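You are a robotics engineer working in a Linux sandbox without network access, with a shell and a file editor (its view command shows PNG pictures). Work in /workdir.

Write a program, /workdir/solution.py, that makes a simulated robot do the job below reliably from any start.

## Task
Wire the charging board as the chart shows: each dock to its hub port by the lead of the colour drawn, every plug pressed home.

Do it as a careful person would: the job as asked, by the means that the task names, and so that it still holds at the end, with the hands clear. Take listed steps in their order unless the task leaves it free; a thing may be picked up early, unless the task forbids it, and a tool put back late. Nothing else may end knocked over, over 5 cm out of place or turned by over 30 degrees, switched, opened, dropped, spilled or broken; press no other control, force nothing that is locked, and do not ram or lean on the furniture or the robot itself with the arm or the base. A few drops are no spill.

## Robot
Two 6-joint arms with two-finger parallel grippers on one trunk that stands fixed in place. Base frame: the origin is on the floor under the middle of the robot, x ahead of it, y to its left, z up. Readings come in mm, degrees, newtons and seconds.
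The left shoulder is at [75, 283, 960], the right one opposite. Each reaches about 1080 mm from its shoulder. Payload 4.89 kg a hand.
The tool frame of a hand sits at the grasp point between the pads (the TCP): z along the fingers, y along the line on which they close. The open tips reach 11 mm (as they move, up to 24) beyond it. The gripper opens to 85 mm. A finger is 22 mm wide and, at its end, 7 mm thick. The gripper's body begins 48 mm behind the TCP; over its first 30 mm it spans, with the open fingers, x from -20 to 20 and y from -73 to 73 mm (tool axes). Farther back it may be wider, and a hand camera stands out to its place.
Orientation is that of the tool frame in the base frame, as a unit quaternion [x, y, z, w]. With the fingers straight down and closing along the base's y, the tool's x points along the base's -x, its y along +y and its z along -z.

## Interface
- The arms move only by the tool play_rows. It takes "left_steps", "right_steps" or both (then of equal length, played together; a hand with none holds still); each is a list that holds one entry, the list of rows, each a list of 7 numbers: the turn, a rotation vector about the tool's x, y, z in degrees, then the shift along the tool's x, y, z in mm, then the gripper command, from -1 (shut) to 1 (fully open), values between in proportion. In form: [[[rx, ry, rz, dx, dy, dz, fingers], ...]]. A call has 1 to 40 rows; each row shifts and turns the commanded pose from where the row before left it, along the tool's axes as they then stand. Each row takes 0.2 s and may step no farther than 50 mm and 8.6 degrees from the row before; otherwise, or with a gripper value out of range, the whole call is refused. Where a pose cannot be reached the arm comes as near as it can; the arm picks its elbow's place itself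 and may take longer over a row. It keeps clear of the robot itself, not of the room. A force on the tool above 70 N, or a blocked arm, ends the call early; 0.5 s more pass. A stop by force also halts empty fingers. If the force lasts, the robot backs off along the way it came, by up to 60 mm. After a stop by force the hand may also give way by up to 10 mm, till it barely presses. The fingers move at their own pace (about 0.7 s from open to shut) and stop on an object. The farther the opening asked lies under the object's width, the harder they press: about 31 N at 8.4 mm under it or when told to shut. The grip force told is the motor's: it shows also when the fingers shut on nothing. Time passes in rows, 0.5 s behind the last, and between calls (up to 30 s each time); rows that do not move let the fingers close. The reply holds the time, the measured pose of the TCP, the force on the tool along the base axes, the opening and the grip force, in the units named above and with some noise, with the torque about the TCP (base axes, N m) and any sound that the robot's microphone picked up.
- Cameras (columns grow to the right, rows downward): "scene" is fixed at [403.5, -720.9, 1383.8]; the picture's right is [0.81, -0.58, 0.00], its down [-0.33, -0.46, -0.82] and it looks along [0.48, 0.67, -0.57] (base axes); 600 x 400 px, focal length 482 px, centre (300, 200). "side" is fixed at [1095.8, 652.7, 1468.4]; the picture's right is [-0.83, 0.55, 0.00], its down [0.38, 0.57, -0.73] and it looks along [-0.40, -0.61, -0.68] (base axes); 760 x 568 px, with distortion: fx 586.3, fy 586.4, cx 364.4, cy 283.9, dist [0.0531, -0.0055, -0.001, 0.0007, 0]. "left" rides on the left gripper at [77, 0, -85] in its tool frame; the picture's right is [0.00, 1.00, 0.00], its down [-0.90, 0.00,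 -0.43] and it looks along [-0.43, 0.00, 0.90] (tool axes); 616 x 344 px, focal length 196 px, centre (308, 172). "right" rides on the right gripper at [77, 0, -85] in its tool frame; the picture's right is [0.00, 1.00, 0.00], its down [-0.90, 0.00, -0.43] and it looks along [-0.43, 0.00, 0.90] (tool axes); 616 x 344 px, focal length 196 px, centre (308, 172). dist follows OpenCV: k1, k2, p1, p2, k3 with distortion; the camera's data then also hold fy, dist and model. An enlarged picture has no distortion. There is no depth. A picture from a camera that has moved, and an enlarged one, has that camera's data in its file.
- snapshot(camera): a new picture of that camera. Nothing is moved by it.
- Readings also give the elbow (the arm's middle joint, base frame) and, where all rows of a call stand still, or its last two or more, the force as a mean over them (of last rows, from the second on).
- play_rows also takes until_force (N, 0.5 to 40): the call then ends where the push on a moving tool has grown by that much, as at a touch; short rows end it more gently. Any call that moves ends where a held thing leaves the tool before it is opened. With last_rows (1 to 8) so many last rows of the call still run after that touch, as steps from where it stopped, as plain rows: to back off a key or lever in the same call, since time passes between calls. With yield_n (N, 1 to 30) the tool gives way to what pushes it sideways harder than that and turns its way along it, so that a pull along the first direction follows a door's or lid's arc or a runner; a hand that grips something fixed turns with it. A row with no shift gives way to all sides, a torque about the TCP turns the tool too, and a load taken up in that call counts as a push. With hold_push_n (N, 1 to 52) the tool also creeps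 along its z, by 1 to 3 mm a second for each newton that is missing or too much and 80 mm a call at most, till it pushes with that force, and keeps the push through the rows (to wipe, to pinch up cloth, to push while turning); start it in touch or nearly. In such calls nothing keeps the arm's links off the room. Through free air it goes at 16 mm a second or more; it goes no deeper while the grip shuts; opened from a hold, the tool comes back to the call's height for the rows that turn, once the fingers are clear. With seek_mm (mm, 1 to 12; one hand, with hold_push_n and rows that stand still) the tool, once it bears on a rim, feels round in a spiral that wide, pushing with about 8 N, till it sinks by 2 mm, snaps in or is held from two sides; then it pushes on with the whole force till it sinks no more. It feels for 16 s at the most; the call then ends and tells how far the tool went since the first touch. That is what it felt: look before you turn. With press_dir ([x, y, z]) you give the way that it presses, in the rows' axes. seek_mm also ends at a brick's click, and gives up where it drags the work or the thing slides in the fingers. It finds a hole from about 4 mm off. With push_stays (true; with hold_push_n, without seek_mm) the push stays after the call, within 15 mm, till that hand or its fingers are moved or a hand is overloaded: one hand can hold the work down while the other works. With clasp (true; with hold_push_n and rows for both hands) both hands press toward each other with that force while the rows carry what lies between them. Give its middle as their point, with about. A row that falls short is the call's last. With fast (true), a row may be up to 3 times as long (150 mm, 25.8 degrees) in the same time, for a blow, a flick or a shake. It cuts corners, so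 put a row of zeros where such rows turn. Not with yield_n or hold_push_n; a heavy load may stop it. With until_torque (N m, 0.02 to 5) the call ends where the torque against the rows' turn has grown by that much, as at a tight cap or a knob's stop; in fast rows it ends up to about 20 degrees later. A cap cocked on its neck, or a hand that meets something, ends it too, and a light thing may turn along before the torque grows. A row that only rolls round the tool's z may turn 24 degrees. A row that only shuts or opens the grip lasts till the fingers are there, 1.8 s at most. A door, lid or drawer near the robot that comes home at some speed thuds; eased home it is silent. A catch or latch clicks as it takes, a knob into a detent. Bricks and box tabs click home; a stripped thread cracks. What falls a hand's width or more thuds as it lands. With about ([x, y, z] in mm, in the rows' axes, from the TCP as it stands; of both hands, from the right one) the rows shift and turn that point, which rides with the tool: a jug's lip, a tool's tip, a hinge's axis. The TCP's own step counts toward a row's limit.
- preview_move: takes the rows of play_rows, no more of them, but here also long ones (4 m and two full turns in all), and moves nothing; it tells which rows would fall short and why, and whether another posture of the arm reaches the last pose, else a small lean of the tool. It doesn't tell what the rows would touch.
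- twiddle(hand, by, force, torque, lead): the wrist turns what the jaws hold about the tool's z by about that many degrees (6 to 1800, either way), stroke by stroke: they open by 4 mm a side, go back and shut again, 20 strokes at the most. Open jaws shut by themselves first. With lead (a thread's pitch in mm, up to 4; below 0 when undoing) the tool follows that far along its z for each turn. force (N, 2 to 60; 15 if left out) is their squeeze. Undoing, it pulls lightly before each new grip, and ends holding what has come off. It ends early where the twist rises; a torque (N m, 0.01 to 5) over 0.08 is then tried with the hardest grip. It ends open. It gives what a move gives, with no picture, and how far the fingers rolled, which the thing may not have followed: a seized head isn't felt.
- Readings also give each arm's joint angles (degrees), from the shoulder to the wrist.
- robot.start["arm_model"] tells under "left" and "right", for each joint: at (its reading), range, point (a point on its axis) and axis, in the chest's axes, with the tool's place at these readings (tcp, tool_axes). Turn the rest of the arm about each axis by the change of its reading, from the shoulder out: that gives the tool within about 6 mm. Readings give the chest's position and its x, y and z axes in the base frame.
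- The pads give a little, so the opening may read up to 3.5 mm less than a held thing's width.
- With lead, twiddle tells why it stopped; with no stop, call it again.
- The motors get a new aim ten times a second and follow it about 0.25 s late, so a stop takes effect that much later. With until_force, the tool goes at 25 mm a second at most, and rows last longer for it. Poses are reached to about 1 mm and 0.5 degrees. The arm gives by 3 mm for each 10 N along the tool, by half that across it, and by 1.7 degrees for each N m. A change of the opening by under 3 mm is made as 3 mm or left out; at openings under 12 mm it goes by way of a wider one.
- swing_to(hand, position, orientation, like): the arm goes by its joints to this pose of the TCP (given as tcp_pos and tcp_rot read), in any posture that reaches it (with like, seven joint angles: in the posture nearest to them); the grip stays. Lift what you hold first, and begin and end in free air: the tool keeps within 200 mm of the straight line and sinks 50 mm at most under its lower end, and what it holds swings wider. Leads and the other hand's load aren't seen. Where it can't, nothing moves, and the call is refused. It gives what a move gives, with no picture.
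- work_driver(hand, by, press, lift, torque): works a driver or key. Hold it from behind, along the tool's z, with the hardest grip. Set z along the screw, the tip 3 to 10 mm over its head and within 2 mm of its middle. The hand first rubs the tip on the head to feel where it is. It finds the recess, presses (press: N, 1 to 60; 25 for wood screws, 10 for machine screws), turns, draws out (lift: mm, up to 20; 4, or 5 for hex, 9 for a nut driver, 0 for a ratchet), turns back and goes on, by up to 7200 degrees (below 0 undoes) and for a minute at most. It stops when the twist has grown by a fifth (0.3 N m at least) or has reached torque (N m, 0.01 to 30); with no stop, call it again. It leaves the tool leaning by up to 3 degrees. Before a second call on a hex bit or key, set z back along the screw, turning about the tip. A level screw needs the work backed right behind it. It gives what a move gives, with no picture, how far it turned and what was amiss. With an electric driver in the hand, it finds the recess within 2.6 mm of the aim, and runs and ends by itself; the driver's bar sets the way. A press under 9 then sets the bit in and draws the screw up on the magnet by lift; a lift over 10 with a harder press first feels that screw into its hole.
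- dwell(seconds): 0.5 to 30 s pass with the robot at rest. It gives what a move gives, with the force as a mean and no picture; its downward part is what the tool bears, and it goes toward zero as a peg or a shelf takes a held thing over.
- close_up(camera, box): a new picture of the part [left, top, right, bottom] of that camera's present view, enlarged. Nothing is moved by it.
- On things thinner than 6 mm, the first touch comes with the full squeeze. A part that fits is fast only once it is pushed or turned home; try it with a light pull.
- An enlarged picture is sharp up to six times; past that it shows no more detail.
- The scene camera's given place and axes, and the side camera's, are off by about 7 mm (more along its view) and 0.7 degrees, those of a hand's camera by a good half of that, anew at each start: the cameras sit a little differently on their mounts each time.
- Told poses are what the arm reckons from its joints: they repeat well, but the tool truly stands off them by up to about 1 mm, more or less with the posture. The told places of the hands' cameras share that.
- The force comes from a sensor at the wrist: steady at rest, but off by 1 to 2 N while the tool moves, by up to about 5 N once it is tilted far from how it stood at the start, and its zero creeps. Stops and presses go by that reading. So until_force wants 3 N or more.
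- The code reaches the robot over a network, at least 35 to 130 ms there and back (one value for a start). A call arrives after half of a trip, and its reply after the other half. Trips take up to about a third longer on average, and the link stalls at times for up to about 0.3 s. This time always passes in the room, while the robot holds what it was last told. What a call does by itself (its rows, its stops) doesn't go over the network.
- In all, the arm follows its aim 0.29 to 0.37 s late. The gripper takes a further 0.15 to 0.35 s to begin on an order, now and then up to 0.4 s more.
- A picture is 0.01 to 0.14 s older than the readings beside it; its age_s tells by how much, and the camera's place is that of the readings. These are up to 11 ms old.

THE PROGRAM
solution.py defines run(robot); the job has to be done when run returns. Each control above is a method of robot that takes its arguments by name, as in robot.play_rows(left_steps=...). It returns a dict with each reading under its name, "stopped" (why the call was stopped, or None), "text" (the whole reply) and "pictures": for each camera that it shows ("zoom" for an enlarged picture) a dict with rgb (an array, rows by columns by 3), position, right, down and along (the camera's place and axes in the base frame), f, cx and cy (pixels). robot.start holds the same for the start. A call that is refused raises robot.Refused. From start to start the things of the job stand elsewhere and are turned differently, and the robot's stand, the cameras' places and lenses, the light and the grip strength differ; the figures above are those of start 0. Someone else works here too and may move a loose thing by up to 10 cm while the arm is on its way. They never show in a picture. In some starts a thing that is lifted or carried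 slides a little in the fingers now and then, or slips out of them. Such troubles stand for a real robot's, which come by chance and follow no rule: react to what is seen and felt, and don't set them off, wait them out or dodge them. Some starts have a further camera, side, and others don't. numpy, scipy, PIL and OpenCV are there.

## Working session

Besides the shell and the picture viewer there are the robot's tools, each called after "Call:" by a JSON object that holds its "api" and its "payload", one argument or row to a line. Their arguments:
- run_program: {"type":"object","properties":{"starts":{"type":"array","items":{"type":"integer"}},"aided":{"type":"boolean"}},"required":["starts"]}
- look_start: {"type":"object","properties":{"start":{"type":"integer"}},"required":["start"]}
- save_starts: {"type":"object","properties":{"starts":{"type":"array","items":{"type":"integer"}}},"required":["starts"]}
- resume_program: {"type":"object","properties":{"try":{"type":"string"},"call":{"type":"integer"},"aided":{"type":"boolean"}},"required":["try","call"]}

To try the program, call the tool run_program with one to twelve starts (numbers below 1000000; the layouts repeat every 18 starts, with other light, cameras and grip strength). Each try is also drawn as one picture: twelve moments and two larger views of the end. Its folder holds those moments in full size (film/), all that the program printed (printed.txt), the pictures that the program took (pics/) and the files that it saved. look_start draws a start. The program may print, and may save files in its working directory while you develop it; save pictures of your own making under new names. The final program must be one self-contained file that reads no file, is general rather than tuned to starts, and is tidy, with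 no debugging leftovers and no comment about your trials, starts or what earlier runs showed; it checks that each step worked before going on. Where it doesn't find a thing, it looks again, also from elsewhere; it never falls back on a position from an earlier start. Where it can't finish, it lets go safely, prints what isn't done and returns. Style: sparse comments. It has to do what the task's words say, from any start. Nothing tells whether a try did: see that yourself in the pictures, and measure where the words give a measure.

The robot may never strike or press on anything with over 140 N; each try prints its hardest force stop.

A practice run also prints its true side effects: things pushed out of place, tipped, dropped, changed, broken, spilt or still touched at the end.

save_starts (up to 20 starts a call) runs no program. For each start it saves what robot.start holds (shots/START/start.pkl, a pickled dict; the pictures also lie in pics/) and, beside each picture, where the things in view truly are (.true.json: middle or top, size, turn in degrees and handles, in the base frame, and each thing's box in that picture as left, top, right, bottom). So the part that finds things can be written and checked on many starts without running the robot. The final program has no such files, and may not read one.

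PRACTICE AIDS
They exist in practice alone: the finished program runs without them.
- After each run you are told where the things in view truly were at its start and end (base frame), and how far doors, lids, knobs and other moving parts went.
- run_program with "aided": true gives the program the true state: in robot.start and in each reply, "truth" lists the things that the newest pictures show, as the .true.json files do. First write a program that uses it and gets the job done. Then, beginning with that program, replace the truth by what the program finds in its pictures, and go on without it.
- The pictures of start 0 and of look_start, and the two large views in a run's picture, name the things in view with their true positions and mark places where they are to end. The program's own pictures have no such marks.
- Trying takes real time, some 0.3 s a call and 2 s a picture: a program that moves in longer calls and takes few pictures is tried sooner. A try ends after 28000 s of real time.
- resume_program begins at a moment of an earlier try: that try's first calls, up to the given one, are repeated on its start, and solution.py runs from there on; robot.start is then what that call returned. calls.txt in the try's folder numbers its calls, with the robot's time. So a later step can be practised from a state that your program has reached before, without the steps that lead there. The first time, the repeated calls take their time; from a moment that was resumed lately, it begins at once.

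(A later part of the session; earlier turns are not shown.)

```bash
cd /workdir; sed -n 1,400p dev/p3_job.py
```

```text
# ---------------------------------------------------------------- the job

PATIENCE = 6  # setbacks with one lead before the others get their turn
SLANT = 35
OFFER = 200  # how high over the hub a hanging plug is offered
DROOP = (65, 307)  # how far behind and below the held plug the other one hangs
ARCH = 170  # how high over the hub the wired cords stand
# yaw, distance and radius of the looks at a hanging plug
HANGING_VIEWS = ((85, 200, 50), (25, 200, 50), (55, 290, 85), (115, 290, 85), (85, 330, 170), (25, 330, 170))

# how far a plug may be from where it is reckoned (plug frame: three shifts, three turns)
LYING = (2, 2, 0.3, 1, 1, 5)
HANGING = (0.3, 4, 4, 6, 3, 4)
PICKED = (2, 1.2, 0.15, 0.5, 2, 0.7)
LEVELLED = (0.3, 1.2, 3, 0.5, 4, 0.7)
SLID = (1, 1.2, 1.5, 0.5, 5, 0.7)
CARRIED = (2.5, 1.5, 3, 0.5, 14, 1)
STANDING = (4, 0.7, 0.2, 3, 3, 4)

LOOSE, STARTED, HOME = "loose", "started", "home"

Pick = namedtuple("Pick", "cost end slant kind plug offset opening")
Stance = namedtuple("Stance", "cost yaw watch")


class End:
    def __init__(self, kind, socket):
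        self.kind, self.socket, self.state = kind, socket, LOOSE
        self.doubts = 0

    def sides(self, yaw):
        """What a hand at the socket, turned so far, has between its fingers."""
        return edgewise(self.kind) if yaw else self.kind

    def judge(self, proud, tilt):
        """A plug that has been put in anew may look a little worse before it is doubted again."""
        if max(proud / 1.5, tilt / 4.5) > 1 + 0.6 * self.doubts:
            self.state = STARTED if proud < self.kind.metal - 2.5 else LOOSE
            self.doubts += 1


class Lead:
    def __init__(self, colour, hub, dock):
        self.colour, self.hub, self.dock = colour, hub, dock
        self.ends = (hub, dock)
        self.spot = None
        self.under = set()
        self.picks = []
        self.searches = self.tries = self.setbacks = 0

    @property
    def done(self):
        return all(end.state == HOME for end in self.ends)

    def end_with(self, kind):
        return self.hub if kind == HUB_PLUG else self.dock

    def opposite(self, end):
        return self.dock if end is self.hub else self.hub


class Hold:
    """A plug in the fingers; `kind.width` is what lies between them, `grip` its pose in the tool frame."""

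    def __init__(self, lead, end, kind, grip):
        self.lead, self.end, self.kind, self.grip = lead, end, kind, grip
        self.doubtful = self.askew = False
        self.offers = 0

    @property
    def tip(self):
        return place(self.grip, (self.kind.length / 2 + self.kind.metal) * X)

    @property
    def slant(self):
        return np.degrees(np.arctan2(self.grip[0, 0], self.grip[2, 0]))

    @property
    def overhang(self):
        """How far the fingers reach past the front of the body."""
        return place(inv(self.grip), [11, 0, TIP])[0] - self.kind.length / 2

    @property
    def fit_to_start(self):
        return (not self.doubtful and not self.askew and self.kind not in (CORD, edgewise(HUB_PLUG))
                and 10 < self.slant < 53 and self.overhang < self.kind.metal - 5)

    @property
    def fit_to_press(self):
        rear = place(self.grip, [5 - self.kind.length / 2, 0, 0])
        return (self.fit_to_start and 16 < self.slant and (self.slant < 46 or self.kind == HUB_PLUG)
                and self.overhang < -0.5 and rear[2] < TIP + 1 and abs(rear[0]) < 12)


def grasp(kind, slant, lying=False):
    """The tool's pose in the plug frame, with the fingers just behind the front of the body."""
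    sin, cos = np.sin(np.radians(slant)), np.cos(np.radians(slant))
    height = 11 * abs(cos) - kind.thick / 2 if lying else 3 - 11 * cos
    edge = np.array([kind.length / 2 - 3.8 - 11 * sin, 0, height])
    return frame([sin, 0, cos], -Y, edge - TIP * np.array([cos, 0, -sin]))


def edgewise(kind):
    return kind._replace(width=kind.thick, thick=kind.width)


def rolls(kind, plug):
    """The four ways to call a plug's sides width and thickness."""
    return [(edgewise(kind) if roll % 180 else kind, plug @ turn(X, roll)) for roll in (0, 180, 90, 270)]


def straightened(plug, share):
    """The pose turned part of the way toward hanging straight down."""
    return frame((1 - share) * plug[:3, 0] - share * Z, plug[:3, 1], plug[:3, 3])


def unrolled(plug):
    return frame(plug[:3, 0], np.cross(Z, plug[:3, 0]), plug[:3, 3])


def seat(arm, end, yaw=0):
    """The pose of a plug that is home, as the arm reckons it."""
    return arm.board @ shift(end.socket + end.kind.length / 2 * Z) @ turn(Z, yaw) @ frame(-Z, -Y)


class Job(Cell):
    def __init__(self, robot):
        super().__init__(robot)
        self.dock_kinds = {}
        self.leads = []

    # ------------------------------------------------------------ board and chart

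    def find_board(self):
        for arm in self.arms:
            board = find_hub(View(self.robot.start["pictures"][arm.name]), self.board[:3, 3])
            if board is not None:
                return board
        for x, y, arm in itertools.product((620, 740, 500), (0, 150), self.arms):
            self.bring(arm, shift([x, -y * arm.side, 1060]) @ leaning(0, 0))
            board = find_hub(self.look(arm, np.array([x, 0, 785]), 400), np.array([x, -y * arm.side, 785]))
            if board is not None:
                return board
        raise Setback("the board is not in sight")

    def calibrate(self, arm):
        """Find the board as this arm reckons it, and how its camera really sits."""
        board, views, sightings, error = self.board, [], [], np.inf
        for yaw, lean in ((0, 35), (0, -5), (-80 * arm.side, -40), (60 * arm.side, 25)):
            middle = place(board, [45, -25 * arm.side, 0])
            for tool in self.viewpoints(arm, middle, [(yaw, lean), (yaw / 2, lean)], 240)[:1]:
                self.bring(arm, tool)
                views.append(self.look(arm, middle, 135))
                if not sightings:
                    rough = find_hub(views[-1], board[:3, 3], 80)
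                    if rough is None:
                        continue
                    board, arm.gains = rough, arm.gains * white_balance(views[-1], rough)
                for reach in (12, 4):
                    seen = [(view, sight_sockets(view, board, reach)) for view in views]
                    if sum(len(found) for _, found in seen) >= 4:
                        sightings = seen
                        board, arm.fix, error = adjust(sightings, board)
        if error > 0.3 or sum(len(found) >= 3 for _, found in sightings) < 2:
            raise Setback("the sockets don't show clearly")
        arm.board = self.board = board
        self.blocks = BLOCKS
        for _, found in sightings:
            for index, kind, _ in found:
                self.dock_kinds.setdefault(index - len(PORTS), []).append(kind)

    def study_chart(self, arm):
        for x, y, z, lean in ((0, 0, 215, 65), (60, 40, 200, 60), (-60, -40, 240, 60)):
            self.bring(arm, self.board @ shift([x, y, z]) @ leaning(0, lean))
            chart = read_chart(self.look(arm, place(self.board, [380, 0, 90]), 220), arm.board)
            if chart:
                for colour, (port, dock) in chart.items():
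                    kind = max((FLAT_PLUG, ROUND_PLUG), key=self.dock_kinds.get(dock, []).count)
                    self.leads.append(Lead(colour, End(HUB_PLUG, PORTS[port]), End(kind, DOCKS[dock])))
                    print(f"chart: {colour} from dock {dock + 1} to port {port + 1}")
                return

    def prepare(self):
        self.board = self.find_board()
        for arm in self.arms * 3:
            try:
                if arm.board is None:
                    self.calibrate(arm)
                if not self.leads:
                    self.study_chart(arm)
            except Setback as setback:
                print(setback)
        if any(arm.board is None for arm in self.arms):
            raise Setback("the board can't be measured")
        if not self.leads:
            raise Setback("the chart can't be read")

    # ------------------------------------------------------------ finding leads

    def landing(self, view, pixel):
        """Where a plug that shows at this pixel lies: on the hub or a dock, on the board, or on the table."""
        for top in LEVELS[::-1]:
            point = view.on_level(pixel, self.board[2, 3] + top + 4)
            if distance_to(BLOCKS, place(inv(self.board), [point]))[0] < 5:
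                break
        return point

    def spots(self, view, colour):
        """Where plugs of the colour seem to lie, judged from one picture."""
        level = self.board[2, 3] + TABLE + 4
        pixels = np.moveaxis(np.indices(view.size[::-1])[::-1], 0, -1)
        scale = view.f / ((view.on_level(pixels, level) - view.eye) @ view.pose[:3, 2])
        points = [self.landing(view, blob.pixel) for blob in thick_blobs(view, colour, scale)]
        local = [place(inv(self.board), point) for point in points]
        return [point for point, (x, y, _) in zip(points, local)
                if -200 < x < (300 if abs(y) < 230 else 420) and abs(y) < 620]

    def nearer(self, point):
        return self.arms[int(point[1] > 0.5 * self.board[1, 3])]

    def overhead(self, point, distance):
        arm = self.nearer(point)
        stances = [(-90 * arm.side, -20), (-60 * arm.side, -10), (-30 * arm.side, 0), (0, 0), (0, 20)]
        tools = self.viewpoints(arm, point, stances, distance)
        if not tools:
            raise Setback("can't look at that place")
        self.bring(arm, tools[0])
        return arm

    def survey(self):
        """Note where the leads lie beside the board, and which lies under which."""
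        for side in (1, -1):
            point = place(self.board, [70, 290 * side, TABLE])
            arm = self.overhead(point, 330)
            view = self.look(arm, point, 190)
            for lead in self.leads:
                spots = [spot for spot in self.spots(view, lead.colour) if self.nearer(spot) is arm]
                if spots:
                    lead.spot = spots[0]
                    lead.under = lying_over(view, lead.colour, view.scale(point))

    def search(self, lead):
        """Look for the lead where it was last seen, then everywhere."""
        places = [place(self.board, [x, y, TABLE])
                  for x, y in itertools.product((-40, 170), (-280, 280, 0, -450, 450))]
        if lead.spot is not None:
            places = [lead.spot] + sorted(places, key=lambda point: norm(point - lead.spot))
        for point in places:
            try:
                arm = self.overhead(point, 260)
            except Setback:
                continue
            spots = sorted(self.spots(self.look(arm, point, 150), lead.colour), key=lambda spot: norm(spot - point))
            if spots:
                first = spots[lead.searches % len(spots)]
                lead.searches += 1
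                lead.spot = np.mean([spot for spot in spots if norm(spot - first) < 70], axis=0)
                return self.overhead(lead.spot, 240) if norm(lead.spot - point) > 70 else arm
        lead.spot = None
        raise Setback(f"the {lead.colour} lead is not in sight")

    # ------------------------------------------------------------ where the hands stand at a socket

    def crowding(self, tool):
        """How far a hand at this pose comes into the room of the cords that are wired."""
        spheres = hand_spheres(inv(self.board) @ tool, 20)
        total = 0
        for lead in self.leads:
            if all(end.state != LOOSE for end in lead.ends):
                line = np.linspace(lead.hub.socket, lead.dock.socket, 15)
                beside = norm(spheres[:, None, :2] - line[:, :2], axis=2).min(1)
                total += max((spheres[:, 3] + np.minimum(50 - beside, ARCH - spheres[:, 2])).max(), 0)
        return total

    def stance(self, arm, end, kind=None, grip=None):
        """The best yaw for a hand at a socket, from ahead or from its own side, and a pose for the other to watch."""
        other, point = self.other(arm), place(self.board, end.socket + 20 * Z)
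        sights = (68, 58, 80) if end.kind == HUB_PLUG else (80, 100, 70, 110, 55, 125)
        options = [Stance(200, 0, None)]
        for yaw in (0,) if end.kind == HUB_PLUG else (0, 90 * arm.side):
            tool = seat(arm, end, yaw) @ (grasp(end.kind, SLANT) if grip is None else inv(grip))
            hover = shift(25 * Z) @ tool
            if (kind in (None, end.sides(yaw)) or end.kind == ROUND_PLUG) and arm.reaches(hover):
                cost, room = self.crowding(tool) + abs(yaw) / 9, min(self.gap({arm: hover}, 20), 15) - 1
                for (rank, sight), lean in itertools.product(enumerate(sights), (50, 40, 30)):
                    options += [Stance(cost + self.crowding(watch) / 2 + 2 * rank + (50 - lean) / 2, yaw, watch)
                                for watch in self.viewpoints(other, point, [(yaw + sight * other.side, lean)], 325)
                                if self.gap({arm: hover, other: watch}, 20) > room]
        return min(options, key=lambda option: option.cost)

    def share_cost(self, arm, lead, end, kind=None):
        """How awkward it is if this arm puts this end in, and the other arm the other."""
        return self.stance(arm, end, kind).cost + self.stance(self.other(arm), lead.opposite(end)).cost

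    def approach(self, arm, goal, stance):
        """Go to a socket, with the other hand near enough for the cord and watching from the side."""
        other = self.other(arm)
        if stance.watch is None:
            raise Setback("no room for both hands")
        if not other.hold:
            other.spread = 15
        self.travel_both((arm, goal), (other, stance.watch))

    # ------------------------------------------------------------ taking plugs

    def lying_grasps(self, arm, lead, seen, top):
        """The ways to take a lying plug; those that were tried before cost more."""
        kind, plug = max(rolls(seen.kind, seen.pose), key=lambda option: option[1][2, 2])
        end, level, flat = lead.end_with(seen.kind), unrolled(plug), abs(plug[2, 1]) < 0.26
        plug = level if flat else plug
        breadth = np.ptp(place(inv(level) @ plug, plug_parts(kind)[0])[:, 1])
        base = (3 * (end is lead.dock) + self.share_cost(arm, lead, end, kind) / 3 + 40 * max(0.75 - seen.score, 0)
                + 12 * sum(tried is end for tried, _ in lead.picks))
        for slant, skew, extra in itertools.product((35, 42, 50, 62, 76, 90, 110), (0, -8, 8), (12, 6)):
            offset = turn(Z, skew) @ grasp(kind, slant, lying=True)
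            opening = breadth + extra + abs(skew) / 4
            gaps = [self.gap({arm: shift(up * Z) @ level @ offset}, opening) for up in (3, 30, 110)]
            if min(gaps) > 0.7:
                points = place(level @ offset, finger_points(opening))
                low = points[points[:, 2] < max(plug[2, 3], points[:, 2].min()) + 3]
                crowded = sample(top.clutter, top.project(low)[None]).mean()
                if crowded > 0.18:
                    continue
                good = Hold(lead, end, kind, inv(offset)).fit_to_start and (flat or seen.kind == ROUND_PLUG)
                cost = (base + abs(slant - SLANT) / 10 + abs(skew) / 4 + (12 - extra) / 4 + 10 * (not good)
                        + 60 * crowded + 3 * max(2.5 - gaps[0], 0) + 6 * lead.picks.count((end, slant)))
                yield Pick(cost, end, slant, kind, plug, offset, opening)

    def plan_pick(self, arm, lead):
        top = self.look(arm, lead.spot, 60)
        stances = [(-35 * arm.side, 25), (0, 25), (35 * arm.side, 22), (-90 * arm.side, -58), (0, 42)]
        for tool in self.viewpoints(arm, lead.spot, stances, 210):
            if parallax((tool @ arm.camera)[:3, 3], top.eye, lead.spot) > 26:
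                self.bring(arm, tool)
                views = [top, self.look(arm, lead.spot, 55)]
                plugs = find_plugs(views, lead.colour, [end.kind for end in lead.ends], lead.spot, 90)
                picks = [pick for seen in plugs for pick in self.lying_grasps(arm, lead, seen, top)]
                if picks:
                    return min(picks, key=lambda pick: pick.cost)

    def pick_up(self, lead):
        arm = self.search(lead)
        lead.tries += 1
        pick = self.plan_pick(arm, lead) if lead.tries % 3 else None
        if pick is None:
            return self.pinch_cord(lead)
        lead.picks.append((pick.end, pick.slant))
        arm.spread = pick.opening
        self.bring(arm, shift(25 * Z) @ unrolled(pick.plug) @ pick.offset)
        plug = self.confirm(arm, lead, pick.kind, pick.plug, LYING)
        goal = unrolled(plug) @ pick.offset
        touched = self.push(arm, 16.5, 4, self.lower(arm, goal, TIP * Z, [14]))
        above = (arm.tool - goal)[2, 3]
        if above > 2.5:
            touched = self.push(arm, above + 2.5, 5)
            above = (arm.tool - goal)[2, 3]
        if above > pick.kind.thick / 2:
            self.glide(arm, shift(30 * Z) @ arm.aim)
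            raise Setback("the fingers have met something")
        if touched and abs(above) < 2.5:
            plug = shift(above * Z) @ plug
        self.close_on(arm, lead, pick.end, pick.kind, plug, PICKED)
        self.peel(arm)

    def plan_pinch(self, arm, lead):
        """A tool pose around a free stretch of the cord, on the table if possible."""
        view = self.look(arm, lead.spot, 130)
        for level in LEVELS:
            centre = np.append(lead.spot[:2], self.board[2, 3] + level + CORD.thick / 2)
            stretches = free_stretches(view, lead.colour, centre)
            for stretch in sorted(stretches, key=lambda stretch: abs(norm(stretch[:3, 3] - centre) - 70)):
                for yaw in (0, 180):
                    tool = stretch @ shift((TIP - CORD.thick / 2) * Z) @ leaning(yaw, 0)
                    if abs(angles(tool)[0]) < 110 and 1 < self.gap({arm: shift(3 * Z) @ tool}, 20) < 6:
                        return stretch, tool
        raise Setback(f"no way to take the {lead.colour} lead")

    def pinch_cord(self, lead):
        """Take a lead by its cord, to lay it out anew."""
        arm = self.overhead(lead.spot, 260)
        stretch, goal = self.plan_pinch(arm, lead)
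        arm.spread = 20
        self.bring(arm, shift(30 * Z) @ goal)
        self.push(arm, 17, 4, self.lower(arm, goal, TIP * Z, [14]))
        self.grip(arm, 0)
        if not 1.5 < arm.opening < 7:
            self.grip(arm, 24)
            self.glide(arm, shift(40 * Z) @ arm.aim)
            raise Setback(f"the fingers have missed the {lead.colour} cord")
        arm.hold = Hold(lead, lead.hub, CORD, inv(arm.tool) @ stretch)
        self.lay_down(arm)

    def peel(self, arm):
        """Lift the plug back over its own cord, which then slips out of any lead lying across it."""
        other, plug = self.other(arm), inv(self.board) @ arm.tool @ arm.hold.grip
        x, y, side = plug[0, 3], plug[1, 3], np.sign(plug[1, 3])
        for back, farthest in itertools.product((130, 60, 0), (200, 100, 0)):
            far = place(plug, -back * X)
```

```bash
cd /workdir; sed -n 400,760p dev/p3_job.py; cat dev/p9_debug.py
```

```text
            far = place(plug, -back * X)
            way = self.board[:3, :2] @ [np.clip(far[0], 0, farthest) - x,
                                        side * max(side * far[1], min(abs(y), 240)) - y]
            goals = [shift(along * way + up * Z) @ arm.aim for along, up in ((0, 40), (0.45, 110), (1, 200))]
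            if all(self.gap({arm: goal, other: other.aim}) > 3 for goal in goals):
                return self.glide(arm, *goals, step=30)

    def confirm(self, arm, lead, kind, plug, play):
        """A last look, from just before the grasp."""
        view = self.look(arm, plug[:3, 3], 32)
        plug, score = refit([view], lead.colour, kind, plug, play)
        if score < 0.45 or facing([view], lead.colour, kind, plug) < -0.3:
            raise Setback(f"the {lead.colour} plug is not where it was")
        return plug

    def close_on(self, arm, lead, end, kind, plug, play):
        opening = arm.spread
        self.grip(arm, 0)
        measured = arm.opening
        grips = [(sides, inv(arm.tool) @ rolled) for sides, rolled in rolls(kind, plug)
                 if abs(measured - sides.width) < 2.2]
        if not grips:
            self.grip(arm, max(opening, measured + 6))
            self.glide(arm, arm.aim @ shift(-40 * Z))
            raise Setback(f"the fingers have closed to {measured} mm, not on the {lead.colour} plug")
        kind, grip = min(grips, key=lambda option: option[1][1, 1])
        arm.hold = Hold(lead, end, kind, frame(grip[:3, 0] * [1, 0, 1], -Y, grip[:3, 3] * [1, 0, 1]))
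        arm.hold.askew = abs(measured - kind.width) > 1 and end.kind != ROUND_PLUG
        self.check_grip(arm, play)

    def check_grip(self, arm, play, views=None):
        """Measure how the plug sits in the fingers; False if the pictures don't show it."""
        hold = arm.hold
        plug = arm.tool @ hold.grip
        views = views or [self.look(arm, plug[:3, 3], 28)]
        plug, score = refit(views, hold.lead.colour, hold.kind, plug, play, arm.tool)
        hold.doubtful = score < 0.35
        if not hold.doubtful:
            hold.grip = inv(arm.tool) @ plug
        return not hold.doubtful

    @property
    def handover(self):
        """Where a hanging plug is offered: over the hub, in easy reach of both arms."""
        return np.array([min(self.board[0, 3] + 20, 700), 0, self.board[2, 3] + OFFER])

    def hang_pose(self, arm, yaw=90):
        rise = np.radians(arm.hold.slant - SLANT)
        back = shift([-DROOP[0] * np.cos(rise), 0, DROOP[1] + 30 * np.sin(rise)])
        return (shift(self.handover) @ turn(Z, -yaw * arm.side) @ back @ leaning(0, SLANT - 90)
                @ shift(-arm.hold.grip[:3, 3]))

    def sight_hanging(self, holder):
        """Hold the lead up, each time turned another way, and look at its loose plug from one side after another."""
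        hold, taker, views = holder.hold, self.other(holder), []
        lead, kind = hold.lead, hold.lead.opposite(hold.end).kind
        yaw = (90, 120, 150)[hold.offers]
        hold.offers += 1
        hang = next(filter(holder.reaches, [self.hang_pose(holder, yaw)]), self.hang_pose(holder))
        for yaw, distance, radius in HANGING_VIEWS:
            stances = [(yaw * taker.side, lean) for lean in (54, 44, 34)]
            for tool in self.viewpoints(taker, self.handover, stances, distance)[:1]:
                if views:
                    self.travel({taker: tool}, {taker: LOW})
                else:
                    self.travel_both((holder, hang), (taker, tool), {holder: HIGH})
                    self.wait(8)
                view = self.look(taker, self.handover, radius)
                plugs = [seen for earlier in views if parallax(earlier.eye, view.eye, self.handover) > 26
                         for seen in find_plugs([earlier, view], lead.colour, [kind], self.handover, 200)]
                if plugs:
                    return max(plugs, key=lambda seen: seen.score)
                views.append(view)
        raise Setback(f"the loose {lead.colour} plug is not in sight")

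    def hanging_grasps(self, holder, end, seen):
        """The ways to take a hanging plug, with the hand more or less following its tilt."""
        taker = self.other(holder)
        most = min(25 / max(np.degrees(np.arccos(-seen.pose[2, 0])), 1), 1)
        for kind, plug in rolls(seen.kind, seen.pose):
            stance = self.stance(taker, end, kind)
            for upright in (0, most / 2, most):
                goal = straightened(plug, upright) @ grasp(kind, SLANT)
                way = (goal, straightened(plug, upright) @ shift([-20, 0, 70]) @ grasp(kind, SLANT))
                yaw, lean, roll = angles(goal) * [taker.side, 1, 1]
                if (stance.watch is not None and -45 < yaw < 135 and abs(roll) < 60
                        and all(self.gap({holder: holder.aim, taker: tool}) > 10 for tool in way)):
                    yield (stance.cost + self.crowding(goal) + 60 * upright + abs(yaw - 80) / 10
                           + max(abs(yaw - 45) - 60, 0) + max(abs(roll) - 25, 0)), kind, plug, upright

    def take_hanging(self, holder):
        lead, taker = holder.hold.lead, self.other(holder)
        end = lead.opposite(holder.hold.end)
        lead.spot = self.handover - (OFFER - TABLE) * Z
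        taker.spread = end.kind.width + 26
        options = list(self.hanging_grasps(holder, end, self.sight_hanging(holder)))
        if not options:
            raise Setback(f"the loose {lead.colour} plug hangs the wrong way round")
        _, kind, plug, upright = min(options, key=lambda option: option[0])
        offset = grasp(kind, SLANT)
        self.travel({taker: straightened(plug, upright) @ shift([-20, 0, 70]) @ offset}, {taker: LOW})
        self.glide(taker, straightened(plug, upright) @ shift([-20, 0, 25]) @ offset, step=20)
        plug = self.confirm(taker, lead, kind, plug, HANGING)
        self.glide(taker, straightened(plug, upright) @ offset, step=12)
        self.close_on(taker, lead, end, kind, plug, LEVELLED)

    def let_go(self, arm):
        width, arm.hold = arm.hold.kind.width, None
        self.grip(arm, width + 13)
        self.glide(arm, arm.aim @ shift(-90 * Z), step=30)

    def holding_at(self, arm, outward, up, yaw, lean):
        """The pose that has the held plug beside or above the place of handover."""
        return (shift(self.handover + [0, -outward * arm.side, up]) @ leaning(yaw * arm.side, lean)
                @ shift(-arm.hold.grip[:3, 3]))

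    def go_abreast(self):
        """From side by side the hands can go anywhere without winding the cord round themselves."""
        self.travel({arm: self.holding_at(arm, 95, 40, 45, SLANT) for arm in self.arms})

    def let_hang(self, arm):
        """Give up a grip so that the plug hangs from the other hand."""
        keeper = self.other(arm)
        if keeper.aim[2, 3] < arm.aim[2, 3] + 200:
            self.go_abreast()
            lean = np.clip(arm.hold.slant, SLANT, 60)
            lowest = self.holding_at(arm, 0, 25 + abs(arm.hold.slant - lean) / 3, 60, lean)
            self.travel({keeper: self.hang_pose(keeper), arm: lowest})
        self.let_go(arm)

    def lay_down(self, arm):
        """Lay the lead out where there is room beside the board, the hanging plug first."""
        lead = arm.hold.lead
        if all(end.state == LOOSE for end in lead.ends):
            taken = [place(inv(self.board), other.spot) for other in self.leads
                     if other is not lead and not other.done and other.spot is not None]
            lanes = sorted((60, 0, 120, -60, 170), key=lambda x: -min(
                [90] + [abs(x - spot[0]) for spot in taken if spot[1] * arm.side < 0]))
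            for x, yaw in itertools.product(lanes, (90, 65)):
                hand = leaning(-yaw * arm.side, SLANT - 90) @ shift(-arm.hold.grip[:3, 3])
                way = [shift(place(self.board, [x, -out * arm.side, TABLE + up])) @ hand
                       for out, up in ((380, 380), (380, 320), (340, 150), (290, 60))]
                if all(self.gap({arm: tool}) > 10 for tool in way):
                    break
            self.bring(arm, way[0], HIGH)
            self.glide(arm, *way[1:], step=25)
            self.push(arm, self.gap({arm: arm.aim}) - 3, 4)
            lead.spot, lead.searches = place(self.board, [x, -430 * arm.side, TABLE]), 0
        self.let_go(arm)

    # ------------------------------------------------------------ plugging

    def sight_in(self, arm):
        """Measure the held plug against the socket below it, with the cameras of both hands."""
        end, other = arm.hold.end, self.other(arm)
        own = self.look(arm, place(arm.board, end.socket + 28 * Z), 34)
        anchor(own, arm.board, end, 3)
        side = self.look(other, place(other.board, end.socket + 20 * Z), 34)
        side.pose = arm.board @ inv(other.board) @ side.pose
        anchor(side, arm.board, end, 6)
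        if not self.check_grip(arm, CARRIED, [own, side]):
            self.check_grip(arm, SLID, [own])

    def plug_in(self, arm):
        hold = arm.hold
        end, stance = hold.end, self.stance(arm, hold.end, hold.kind, hold.grip)
        home = seat(arm, end, stance.yaw)
        hover = shift((end.kind.metal + 14) * Z) @ home
        hold.doubtful = stance.watch is None
        if self.other(arm).hold:
            self.go_abreast()
        self.approach(arm, hover @ inv(hold.grip), stance)
        for width in (3, 4, 5):
            self.sight_in(arm)
            if not arm.hold.fit_to_start:
                break
            if self.start_plug(arm, home, width) and self.press_home(arm, stance.yaw):
                end.state = HOME
                return self.let_go(arm)
            self.glide(arm, shift(10 * Z) @ arm.aim, hover @ inv(arm.hold.grip), step=8)
        arm.hold.doubtful = True
        raise Setback(f"the {hold.lead.colour} plug needs a new grip")

    def start_plug(self, arm, home, width):
        """Put the tip gently into the socket, feeling for it if it lands on the rim; True if it is in."""
        def entered():
            return place(inv(arm.board) @ arm.tool, hold.tip)[2] < -0.27 * hold.kind.metal

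        hold = arm.hold
        self.sounds.discard("snap")
        touch = shift(hold.kind.metal * Z) @ home @ inv(hold.grip)
        self.push(arm, 22, 11, 0.7 * self.lower(arm, touch, hold.tip, [9, 4]))
        if not entered():
            self.seek(arm, width)
        return entered()

    def regrip(self, arm):
        """Take a better hold of a plug whose tip is in its socket."""
        hold, arm.hold = arm.hold, None
        plug = arm.tool @ hold.grip
        self.grip(arm, hold.kind.width + 7)
        self.glide(arm, plug @ grasp(hold.kind, SLANT), step=5)
        self.close_on(arm, hold.lead, hold.end, hold.kind, plug, SLID)

    def press_home(self, arm, yaw):
        """Press the plug on; True if it is then heard or seen to be home."""
        if not arm.hold.fit_to_press:
            self.regrip(arm)
        for force in (22, 28):
            before = arm.tool[2, 3]
            self.push(arm, 24, force)
            if "snap" in self.sounds:
                return True
            if before - arm.tool[2, 3] < 0.8:
                break
        lead, end = arm.hold.lead, arm.hold.end
        seen = self.standing(self.look(arm, seat(arm, end)[:3, 3], 30), arm, lead, end, yaw)
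        return seen is not None and seen[0] < 0.8 and seen[1] < 3

    @staticmethod
    def standing(view, arm, lead, end, yaw=0):
        """How far a plug stands out of its socket (endless if that is empty) and leans; None if neither shows."""
        home, front, kind = seat(arm, end, yaw), end.kind.length / 2, end.sides(yaw)
        plug, score = refit([view], lead.colour, kind, home, STANDING, arm.tool if arm.hold else None, front)
        if score > 0.35 and coverage(view, lead.colour, kind, plug) > 0.7:
            return front - place(inv(home) @ plug, front * X)[0], abs(rotvec(home, plug)[2])
        return (np.inf, 0) if find_socket(view, arm.board, end.socket, end.kind, 3)[1] > 0.85 else None

    def unplug(self, lead, end):
        """Take a plug out again, to put it in anew or so that the other end can be taken hanging."""
        arm = min((arm for arm in self.arms if not arm.hold), key=lambda arm: self.share_cost(arm, lead, end))
        stance = self.stance(arm, end)
        kind, home = end.sides(stance.yaw), seat(arm, end, stance.yaw)
        arm.spread = kind.width + 13
        self.approach(arm, home @ grasp(kind, SLANT) @ shift(-35 * Z), stance)
        proud, _ = self.standing(self.look(arm, home[:3, 3], 32), arm, lead, end, stance.yaw) or (0, 0)
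        end.state = LOOSE
        if proud > kind.metal:
            raise Setback(f"the {lead.colour} plug is not in its socket")
        plug = shift(max(proud, 0) * Z) @ home
        self.glide(arm, plug @ grasp(kind, SLANT), step=12)
        self.close_on(arm, lead, end, kind, plug, SLID)
        lead.setbacks += 1
        self.glide(arm, shift(18 * Z) @ arm.aim, step=5)
        self.sounds.discard("pop")
        self.check_grip(arm, (4, *SLID[1:]))

    def step(self, lead):
        holders = [arm for arm in self.arms if arm.hold]
        poor = [arm for arm in holders if not arm.hold.fit_to_start]
        started = [end for end in lead.ends if end.state == STARTED]
        home = [end for end in lead.ends if end.state == HOME]
        if len(holders) == 2 and poor:
            self.let_hang(poor[0])
        elif len(holders) == 2:
            self.plug_in(next(arm for arm in holders if arm.hold.end is lead.dock))
        elif started:
            self.unplug(lead, started[0])
        elif home and holders and not poor:
            self.plug_in(holders[0])
        elif home:
            self.unplug(lead, home[0])
        elif holders and holders[0].hold.offers < 3:
            self.take_hanging(holders[0])
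        elif holders:
            self.lay_down(holders[0])
        else:
            self.pick_up(lead)

    def wire(self, lead):
        limit = lead.setbacks + PATIENCE
        for _ in range(25):
            if lead.done or lead.setbacks >= limit:
                break
            try:
                self.step(lead)
            except (Setback, np.linalg.LinAlgError, cv2.error) as setback:
                print(setback)
                lead.setbacks += 1
        self.empty_hands()

    def empty_hands(self):
        for arm in sorted(self.arms, key=lambda arm: arm.aim[2, 3]):
            try:
                if arm.hold and self.other(arm).hold:
                    self.let_hang(arm)
                elif arm.hold:
                    self.lay_down(arm)
            except Setback:
                lower_first = arm.hold and not self.other(arm).hold
                arm.hold = None
                if lower_first:
                    self.push(arm, max((arm.aim - self.board)[2, 3] - TABLE - 30, 1), 4)
                self.grip(arm, 40)

    def inspect(self):
        """Look at every plug that should be home, from elsewhere if it doesn't show."""
        unsure = [(lead, end) for lead in self.leads for end in lead.ends if end.state != LOOSE]
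        for stance in ((0, 35), (30, 30), (-30, 30), (0, 15)):
            waiting = sorted(unsure, key=lambda pair: (-pair[1].socket[1] // 90, pair[1].socket[0]))
            while waiting:
                first = waiting[0][1].socket
                group = [(lead, end) for lead, end in waiting
                         if end.socket[0] == first[0] and norm(end.socket - first) < 100]
                waiting = [pair for pair in waiting if pair not in group]
                point = place(self.board, np.mean([end.socket for _, end in group], axis=0) + 15 * Z)
                arm = self.nearer(point)
                arm.spread = 15
                for tool in self.viewpoints(arm, point, [stance], 330):
                    self.bring(arm, tool)
                    view = self.look(arm, point, 50)
                    for lead, end in group:
                        seen = self.standing(view, arm, lead, end)
                        if seen is not None:
                            end.judge(*seen)
                            unsure.remove((lead, end))
        for _, end in unsure:
            if "pop" in self.sounds:
                end.judge(2, 0)
        self.sounds.clear()

    def wire_all(self):
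        """Leads that lie on top go first, then those for the inner docks, so that the hands can work from outside."""
        for _ in range(14):
            waiting = {lead.colour: lead for lead in self.leads if not lead.done}
            if not waiting:
                return
            self.wire(min(waiting.values(), key=lambda lead: (
                lead.setbacks // PATIENCE,
                any(lead.colour not in waiting[colour].under for colour in lead.under & waiting.keys()),
                abs(lead.dock.socket[1]))))
            if "pop" in self.sounds or all(lead.done for lead in self.leads):
                self.inspect()

    def finish(self):
        self.empty_hands()
        try:
            self.travel({arm: self.resting(arm) for arm in self.arms})
        except Setback as setback:
            print(setback)
        for lead in self.leads:
            if not lead.done:
                print(f"not done: the {lead.colour} lead (hub plug {lead.hub.state}, dock plug {lead.dock.state})")
        if not self.leads:
            print("not done: no lead is wired")
        elif all(lead.done for lead in self.leads):
            print("all leads are home")


def run(robot):
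    job = Job(robot)
    try:
        job.prepare()
        job.survey()
        job.wire_all()
    except Exception as trouble:
        print("giving up:", trouble)
    job.finish()


# ======================= development wrapper
import pickle, time, traceback, functools
np.set_printoptions(precision=2, suppress=True, linewidth=170)
class Spy:
    def __init__(s, robot):
        s.r = robot; s.start = robot.start; s.Refused = robot.Refused; s.n = 0; s.t = robot.start['time']; s.truth = {}; s.pics = 0; s.last = robot.start
    def __getattr__(s, name):
        def call(**kw):
            reply = getattr(s.r, name)(**kw)
            s.n += 1; s.t = reply.get('time', s.t)
            if name in ('play_rows', 'dwell'): s.last = reply
            if reply.get('truth') and name in ('snapshot', 'close_up'):
                s.truth = reply['truth']
            for pic in reply.get('pictures', {}).values():
                s.pics += 1
                LOG['pics'].append((s.n, {k: v for k, v in pic.items() if k != 'rgb'}, cv2.imencode('.png', pic['rgb'])[1]))
            for line_ in reply['text'].split('\n'):
                if 'heard' in line_ or 'reach' in line_: say('   ~', line_[:200])
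            if reply.get('stopped') and 'as much as was asked' not in reply['stopped']: say('   felt' if 'seek_mm' in kw else '   STOP', reply['stopped'][:200])
            return reply
        return call
LOG = {'pics': [], 'fits': [], 'states': {}}
SPY = None
def say(*a):
    print(f'[{SPY.n} {SPY.t:.0f}s]' if SPY else '', *a)
def six(T):
    return np.concatenate([T[:3, 3], Rotation.from_matrix(T[:3, :3]).as_euler('xyz', degrees=True)])
def wrap(obj, name, after=None, before=None):
    g = globals() if obj is None else None
    f = g[name] if g else getattr(obj, name)
    def w(*a, **k):
        if before: before(*a, **k)
        r = f(*a, **k)
        if after: after(r, *a, **k)
        return r
    if g: g[name] = w
    else: setattr(obj, name, w)
def truths(colour):
    return [(t['size'][0], t['centre'], t.get('yaw'), t.get('tilt')) for t in (SPY.truth or []) if t['name'] == colour + ' plug']
def mid(kind, plug):
    return place(plug, [(kind.metal - RELIEF) / 2, 0, 0])
def ginfo(h):
    return f'grip {h.grip[:3,3]} slant {h.slant:.1f} over {h.overhang:.1f} fit {int(h.fit_to_start)}{int(h.fit_to_press)}'
for n_ in ('pick_up', 'take_hanging', 'plug_in', 'let_hang', 'unplug', 'regrip', 'seek', 'lay_down', 'pinch_cord'):
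    if hasattr(Job, n_):
        wrap(Job, n_, before=lambda s, x, *a, n_=n_, **k: say('==', n_, getattr(x, 'name', ''), getattr(x, 'colour', '') or (x.hold.lead.colour if getattr(x, 'hold', None) else '')))
wrap(Job, 'calibrate', after=lambda r, s, arm: say('calib', arm.name, six(arm.board), six(arm.fix), arm.gains))
wrap(None, 'find_plugs', after=lambda r, views, colour, *a: say('find_plugs', [(p.kind.width, mid(p.kind, p.pose), round(np.degrees(np.arctan2(p.pose[1, 1], p.pose[0, 1]))), p.pose[2, :2], round(float(p.score), 2), round(float(facing(views, colour, p.kind, p.pose)), 2)) for p in r], truths(colour)))
_fit = refit
def refit(views, colour, kind, guess, play, tool=None, pivot=0):
    r = _fit(views, colour, kind, guess, play, tool, pivot)
    say('  fit', len(views), colour, kind.width, 'moved', six(inv(guess) @ r[0]), 'score %.2f cov %.2f' % (r[1], coverage(views[0], colour, kind, r[0])), *([mid(kind, r[0]), 'tilt %.1f' % np.degrees(np.arccos(-r[0][2, 0])), truths(colour)] if len(views) > 1 else []))
    LOG['fits'].append(dict(n=SPY.n, views=[(v.n, v.pose) for v in views], gains=[v.gains for v in views], colour=colour, kind=tuple(kind), guess=guess, play=play, pivot=pivot, reaches=WIDE, tool=tool, out=r))
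    return r
_pr = Job.standing
def _proud(view, arm, lead, end, yaw=0):
    r = _pr(view, arm, lead, end, yaw); say('  proud', lead.colour, end.socket, r and np.array(r)); return r
Job.standing = staticmethod(_proud)
wrap(Job, 'approach', before=lambda s, arm, goal, st: say('  stance', arm.name, 'cost %.0f yaw' % st.cost, st.yaw, 'watch', st.watch is not None and angles(st.watch)))
_hg = Job.hanging_grasps
def _hanging(s, holder, end, seen):
    r = list(_hg(s, holder, end, seen))
    say('  options', [(round(c), k.width, round(u, 2), angles(straightened(p, u) @ grasp(k, SLANT)).round().tolist()) for c, k, p, u in sorted(r, key=lambda o: o[0])[:4]]); return r
Job.hanging_grasps = _hanging
wrap(Job, 'seek', after=lambda r, s, arm, w: say('  sought', w, 'tip', place(inv(arm.board) @ arm.tool, arm.hold.tip) - arm.hold.end.socket))
wrap(Job, 'check_grip', after=lambda r, s, arm, *a: say('  ', arm.name, 'open', arm.opening, SPY.last[arm.name + '_gripper_force'], ginfo(arm.hold)))
def _pushed(r, s, arm, by, force, nudge=0):
    e = (arm.tool - arm.aim)[:3, 3]
    extra = ''
    if arm.hold:
        h = arm.hold
        extra = f'tip {place(inv(arm.board) @ arm.tool @ h.grip, (h.kind.length / 2 + h.kind.metal) * X) - h.end.socket}'
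    say('  push', force, r, 'nudge', nudge, 'tool', arm.tool[:3, 3], 'err', e, 'F', SPY.last[arm.name + '_wrist_force'], extra)
wrap(Cell, 'push', after=_pushed)
_fs = find_socket
def find_socket(view, board, at, kind, reach, grain=0.25):
    r = _fs(view, board, at, kind, reach, grain)
    if grain != 0.25: say('  socket', at, 'off', r[0] - at, 'score %.2f' % r[1])
    return r
wrap(Job, 'survey', after=lambda r, s: say('survey', [(l.colour, l.spot, l.under) for l in s.leads]))
wrap(Job, 'inspect', before=lambda s: say('== inspect'), after=lambda r, s: say('inspected', [(l.colour, l.hub.state, l.dock.state) for l in s.leads]))
_vinit = View.__init__
def _view(s, *a):
    _vinit(s, *a); s.n = SPY.n; s.gains = a[2] if len(a) > 2 else 1
View.__init__ = _view
def dump_state(job):
    def end(e): return (tuple(e.kind), e.socket, e.state)
    return dict(board=job.board, leads=[(l.colour, end(l.hub), end(l.dock), {k: v for k, v in vars(l).items() if k not in ('colour', 'hub', 'dock', 'ends', 'picks')}) for l in job.leads],
                arms=[({k: v for k, v in vars(a).items() if k != 'hold'}, a.hold and (a.hold.lead.colour, a.hold.end is a.hold.lead.dock, tuple(a.hold.kind), a.hold.grip, a.hold.doubtful)) for a in job.arms])
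def load_state(robot, st):
    job = Job.__new__(Job); job.robot = robot; job.board = st['board']; job.blocks = BLOCKS; job.sounds = set(); job.leads = []; job.arms = []
    def end(t):
        e = End(Kind(*t[0]), t[1]); e.state = t[2]; return e
    for c, h, d, rest in st['leads']:
        l = Lead(c, end(h), end(d)); vars(l).update(rest); job.leads.append(l)
    for d, h in st['arms']:
        a = Arm.__new__(Arm); vars(a).update(d); a.hold = None
        if h:
            l = next(l for l in job.leads if l.colour == h[0]); a.hold = Hold(l, l.ends[h[1]], Kind(*h[2]), h[3]); a.hold.doubtful = h[4]
        job.arms.append(a)
    return job
for n_ in ('step', 'inspect'):
    wrap(Job, n_, before=lambda s, *a: LOG['states'].__setitem__(SPY.n, pickle.dumps(dump_state(s))))
def traced(name):
    f = getattr(Job, name)
    def w(*a, **k):
        try: return f(*a, **k)
        except Setback: raise
        except Exception:
            traceback.print_exc(file=__import__('sys').stdout); raise
    setattr(Job, name, w)
for n_ in ('prepare', 'survey', 'step', 'inspect', 'empty_hands'): traced(n_)
wrap(Job, 'plan_pinch', after=lambda r, s, arm, lead: say('  pinch', r[0][:3, 3], 'tool', r[1][:3, 3], angles(r[1])))
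wrap(Job, 'plan_pick', after=lambda r, s, arm, lead: r and say('  pick', 'hub' if r.end is lead.hub else 'dock', 'cost %.1f slant %d open %.1f' % (r.cost, r.slant, r.opening), 'width', r.kind.width, 'roll %.2f' % r.plug[2, 1], 'tool', angles(unrolled(r.plug) @ r.offset)))
_init = Setback.__init__
def _setback(s, *a):
    say('!! setback', *a); _init(s, *a)
    LOG['n'] = LOG.get('n', 0) + 1
    if LOG['n'] == MAXSET + 1: raise RuntimeError('too many setbacks')
MAXSET = 14
Setback.__init__ = _setback
def final_pics(spy):
    spy.close_up(camera='scene', box=[150, 110, 450, 310])
_run = run
def run(robot):
    global SPY
    SPY = Spy(robot)
    t0 = time.process_time()
    import sys, re
    real, sys.stdout = sys.stdout, open('log.txt', 'w', buffering=1)
    try:
        _run(SPY)
    except Exception:
        traceback.print_exc(file=__import__('sys').stdout)
    try: final_pics(SPY)
    except Exception: traceback.print_exc(file=__import__('sys').stdout)
    say('END pics', SPY.pics, 'cpu %.0f' % (time.process_time() - t0))
    pickle.dump(LOG, open('log.pkl', 'wb'))
    sys.stdout.close(); sys.stdout = real
    for l in open('log.txt'):
        if re.search(r'setback|heard: [^s]|STOP|Error|not done|all leads|giving up|END|== (let_hang|unplug|regrip|lay_down|pinch_cord)|reach', l): print(l.rstrip()[:130])
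```

```bash
cd /workdir; cat dev/ed.py dev/h.py dev/resume.py dev/x_film2.py dev/t54.py dev/film.py dev/sum.sh; ls dev runs 2>/dev/null | head -150 | tr '\n' ' '
```

```text
class F:
    def __init__(s,p): s.p='/workdir/dev/'+p; s.s=open(s.p).read()
    def sub(s,a,b):
        assert s.s.count(a)==1,(s.s.count(a),a)
        s.s=s.s.replace(a,b); s.save(); return s
    def between(s,a,b,new):
        i=s.s.index(a); j=s.s.index(b,i); s.s=s.s[:i]+new+s.s[j:]; s.save(); return s
    def save(s): open(s.p,'w').write(s.s)
p1,p2,p3,p9=F('p1_base.py'),F('p2_cell.py'),F('p3_job.py'),F('p9_debug.py')
import sys,pickle,time
sys.path.insert(0,'/workdir/dev')
from pics import load,folder
exec(open('/workdir/dev/p1_base.py').read()+open('/workdir/dev/p2_cell.py').read()+open('/workdir/dev/p3_job.py').read())
np.set_printoptions(precision=2,suppress=True,linewidth=150)
def six(T): return np.concatenate([T[:3, 3], Rotation.from_matrix(T[:3, :3]).as_euler('xyz', degrees=True)])
def draw(v,plug,kind,r=30,out=400):
    c=v.project(plug[:3,3]); k=out/(2*r*v.scale(plug[:3,3]))
    M=np.array([[k,0,out/2-k*c[0]],[0,k,out/2-k*c[1]]])
    im=cv2.warpAffine((v.rgb*255).astype(np.uint8),M,(out,out),flags=cv2.INTER_CUBIC)
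    pts,_=outline(v,plug,kind)
    for p in v.project(pts): cv2.circle(im,tuple(int(x) for x in np.round(M@[*p,1])),1,(255,255,0),-1)
    return im[:,:,::-1]
def fixes(run):
    import glob,re
    t=open(folder(run)+'/log.txt').read(); F={};B={}
    for m in re.finditer(r'calib (\w+) \[(.*?)\] \[(.*?)\]',t):
        for D,g in((B,2),(F,3)):
            x=np.array(m.group(g).split(),float); D[m.group(1)]=pose(Rotation.from_euler('xyz',x[3:],degrees=True).as_matrix(),x[:3])
    return F,B
def logged(run):
    import glob
    L=pickle.load(open(folder(run)+'/log.pkl','rb')); P=load(run)
    for f in L['fits']:
        vs=[]
        for (n,T),g in zip(f['views'],f.get('gains',[1,1])):
            v=View(P[n],np.eye(4),g); v.pose=T; v.n=n; vs.append(v)
        f['views']=vs; f['kind']=Kind(*f['kind'])
    return L['fits']
def draw2(v,plug,kind,tool=None,r=26,out=260,text=''):
    c=v.project(plug[:3,3]); k=out/(2*r*v.scale(plug[:3,3]))
    M=np.array([[k,0,out/2-k*c[0]],[0,k,out/2-k*c[1]]])
    im=cv2.warpAffine((v.rgb**0.7*255).astype(np.uint8),M,(out,out),flags=cv2.INTER_CUBIC)
    pts,_=outline(v,plug,kind)
    keep=clear_of_fingers(pts,v.eye,tool,kind.width) if tool is not None and len(pts) else np.ones(len(pts),bool)
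    for p,g in zip(v.project(pts),keep): cv2.circle(im,tuple(int(x) for x in np.round(M@[*p,1])),1 if g else 0,(255,255,0) if g else (0,255,255),-1)
    cv2.putText(im,text,(2,12),0,0.42,(255,255,255),1)
    return im[:,:,::-1]
def sheet(ims,cols,name='/workdir/v/m.png'):
    ims=list(ims)
    while len(ims)%cols: ims.append(ims[0]*0)
    cv2.imwrite(name,np.vstack([np.hstack(ims[i:i+cols]) for i in range(0,len(ims),cols)]))
def state(run,call):
    src=open('/workdir/dev/p9_debug.py').read()
    exec(src[src.index('def load_state'):src.index("for n_ in ('step', 'inspect')")],globals())
    L=pickle.load(open(folder(run)+'/log.pkl','rb'))
    return load_state(None,pickle.loads(L['states'][call]))
"""python dev/resume.py RUN CALL [extra.py] : build solution.py that goes on from the saved state"""
import sys,pickle,glob,base64,subprocess
from pics import folder
run,call=sys.argv[1],int(sys.argv[2])
L=pickle.load(open(folder(run)+'/log.pkl','rb'))
code=f'''
import base64
STATE = pickle.loads(base64.b64decode({base64.b64encode(L["states"][call])!r}))
def _run(robot):
    robot.n = {call}
    job = load_state(robot, STATE)
    try:
        for arm in job.arms:
            if arm.hold: job.wire(arm.hold.lead)
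        job.wire_all()
    except (Setback, robot.Refused) as trouble:
        print(trouble)
    job.finish()
'''
open('/workdir/dev/_resume.py','w').write(code)
subprocess.run(['/workdir/dev/build.sh','dev/_resume.py',*sys.argv[3:]])


# film: fixed camera close-ups during moves
_play = Cell.play
FILM_FROM, FILM_STEPS = 0, 2
def film(job, tag):
    cam = 'side' if FILM_SIDE else 'scene'
    v = View(job.robot.r.snapshot(camera=cam)['pictures'][cam]) if not hasattr(job, 'fv') else job.fv
    job.fv = v
    c = v.project(place(job.board, FILM_AT)); h = FILM_R * v.scale(place(job.board, FILM_AT))
    rgb = job.robot.r.close_up(camera=cam, box=[int(c[0] - 1.5 * h), int(c[1] - h), int(c[0] + 1.5 * h), int(c[1] + h)])['pictures']['zoom']['rgb']
    job.fn = getattr(job, 'fn', 0) + 1
    im = np.ascontiguousarray(rgb[:, :, ::-1]); cv2.putText(im, f'{job.fn} {tag}', (4, 22), 0, 0.7, (0, 255, 255), 2)
    cv2.imwrite(f'f{job.fn:03d}.png', im)
    im = np.ascontiguousarray(job.robot.r.snapshot(camera=FILM_HAND)['pictures'][FILM_HAND]['rgb'][::-1, ::-1, ::-1]); cv2.putText(im, f'{job.fn} {tag}', (4, 22), 0, 0.7, (0, 255, 255), 2)
    cv2.imwrite(f'g{job.fn:03d}.png', im)
def play(s, paths, **o):
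    n = min(map(len, paths.values()))
    near = any(norm(place(inv(s.board), t[:3, 3]) - FILM_AT) < 220 for p in paths.values() for t in p)
    if not near or 'seek_mm' in o or o.get('until_force', 15) != 15 or n <= FILM_ROWS:
        r = _play(s, paths, **o)
        if near: film(s, f'c{SPY.n}')
        return r
    for i in range(0, n, FILM_ROWS):
        if _play(s, {a: p[i:i + FILM_ROWS] for a, p in paths.items()}, **o): return True
        film(s, f'c{SPY.n} r{i}/{n}')
    return False
Cell.play = play
_step = Job.step
def step(s, lead):
    s.steps = getattr(s, 'steps', 0) + 1
    if s.steps > FILM_STEPS: raise RuntimeError('film ends')
    _step(s, lead)
Job.step = step
FILM_AT, FILM_R, FILM_ROWS, FILM_SIDE = np.array([70, -70, 70.]), 130, 4, False
FILM_HAND = 'left'
exec(open('/workdir/dev/h.py').read())
j=state('32_134',281)
for a in j.arms: print(a.name,a.aim[:3,3],angles(a.aim),a.hold.grip[:3,3],a.hold.slant,a.links(a.aim)[1])
goals={arm: j.holding_at(arm, 95, 40, 45, SLANT) for arm in j.arms}
now={a:a.aim for a in j.arms}
print('gap',j.gap(now),j.gap(goals),'span',j.span(now),j.span(goals))
st=[{arm: j.raised(arm, tools[arm], goal, None, 0) for arm, goal in goals.items()} for tools in (now, goals)]
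paths=j.paths(distinct(st+[goals],now),ease=5)
for tools in zip(*paths.values()):
    row=dict(zip(paths,tools)); print([t[:3,3] for t in tools],[angles(t) for t in tools],round(j.gap(row),1),round(j.span(row)),[round(a.links(t)[1],1) for a,t in row.items()])
"""python dev/film.py RUN prefix cols scale lo hi [step]"""
import sys,glob,cv2,numpy as np
from pics import folder
run,pre,cols,scale,lo,hi=sys.argv[1],sys.argv[2],int(sys.argv[3]),float(sys.argv[4]),int(sys.argv[5]),int(sys.argv[6])
step=int(sys.argv[7]) if len(sys.argv)>7 else 1
fs=sorted(glob.glob(folder(run)+f'/{pre}[0-9][0-9][0-9].png')); print(len(fs))
ims=[cv2.imread(f) for f in fs[lo-1:hi:step]]
h,w=ims[0].shape[:2]; ims=[cv2.resize(i,(int(w*scale),int(h*scale)),interpolation=cv2.INTER_AREA) for i in ims]
while len(ims)%cols: ims.append(ims[0]*0)
cv2.imwrite('/workdir/v/m.png',np.vstack([np.hstack(ims[i:i+cols]) for i in range(0,len(ims),cols)]))
#!/bin/sh
# brief of runs
for r in "$@"; do for d in /workdir/runs/$(printf %03d $r)_*; do echo "#### $d"; grep -a "setback\|heard: [^s]\|STOP\|Traceback\|Error\|not done\|all leads\|END\|== \(let_hang\|unplug\|regrip\|lay_down\|pinch_cord\)\|reach" $d/log.txt | cut -c1-170; echo "pushes: 11:$(grep -ac 'push 11' $d/log.txt) 22:$(grep -ac 'push 22' $d/log.txt) 28:$(grep -ac 'push 28' $d/log.txt) 34:$(grep -ac 'push 34' $d/log.txt)"; done; done
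dev: _resume.py boards.pkl build.sh charts.pkl e1.py e2.py e3.py e4.py e40.py e5.py e6.py ed.py film.py h.py hsv.pkl kin.py lib0.py log.py mont.py old25 old_p1.txt old_p2.txt old_p3.txt p1_base.py p2_cell.py p3_job.py p9_debug.py pics.py resume.py sum.sh t1.py t10.py t11.py t12.py t13.py t2.py t20.py t21.py t22.py t23.py t24.py t25.py t26.py t27.py t3.py t30.py t31.py t32.py t33.py t34.py t35.py t4.py t40.py t5.py t50.py t51.py t52.py t53.py t54.py t6.py t7.py t8.py t9.py track.py x0.pkl x1.py x2.py x3.py x4.py x_common.py x_film.py x_film2.py x_prev.py x_regrip.py x_seek.py  runs: 002_start0 003_start0 004_start0 005_start0 006_start0 007_start0 008_start0 009_start0 010_start0 011_start0 012_start0 013_start0 014_start0 015_start0 016_start0 017_start1 017_start2 017_start3 017_start4 018_start3 019_start3 020_start5 020_start8 020_start9 021_start8 022_start11 022_start13 022_start8 023_start11 023_start13 023_start8 024_start11 025_start24 025_start25 025_start28 025_start30 025_start32 025_start33 026_start28 027_start0 028_start33 029_start48 030_start34 030_start35 030_start44 030_start47 030_start49 030_start50 031_start108 031_start109 031_start110 031_start111 031_start112 031_start113 031_start114 031_start115 031_start117 031_start118 031_start119 031_start122 032_start116 032_start121 032_start123 032_start134 032_start137 032_start139 032_start140 032_start158 032_start176 032_start194 032_start212 032_start230 
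```

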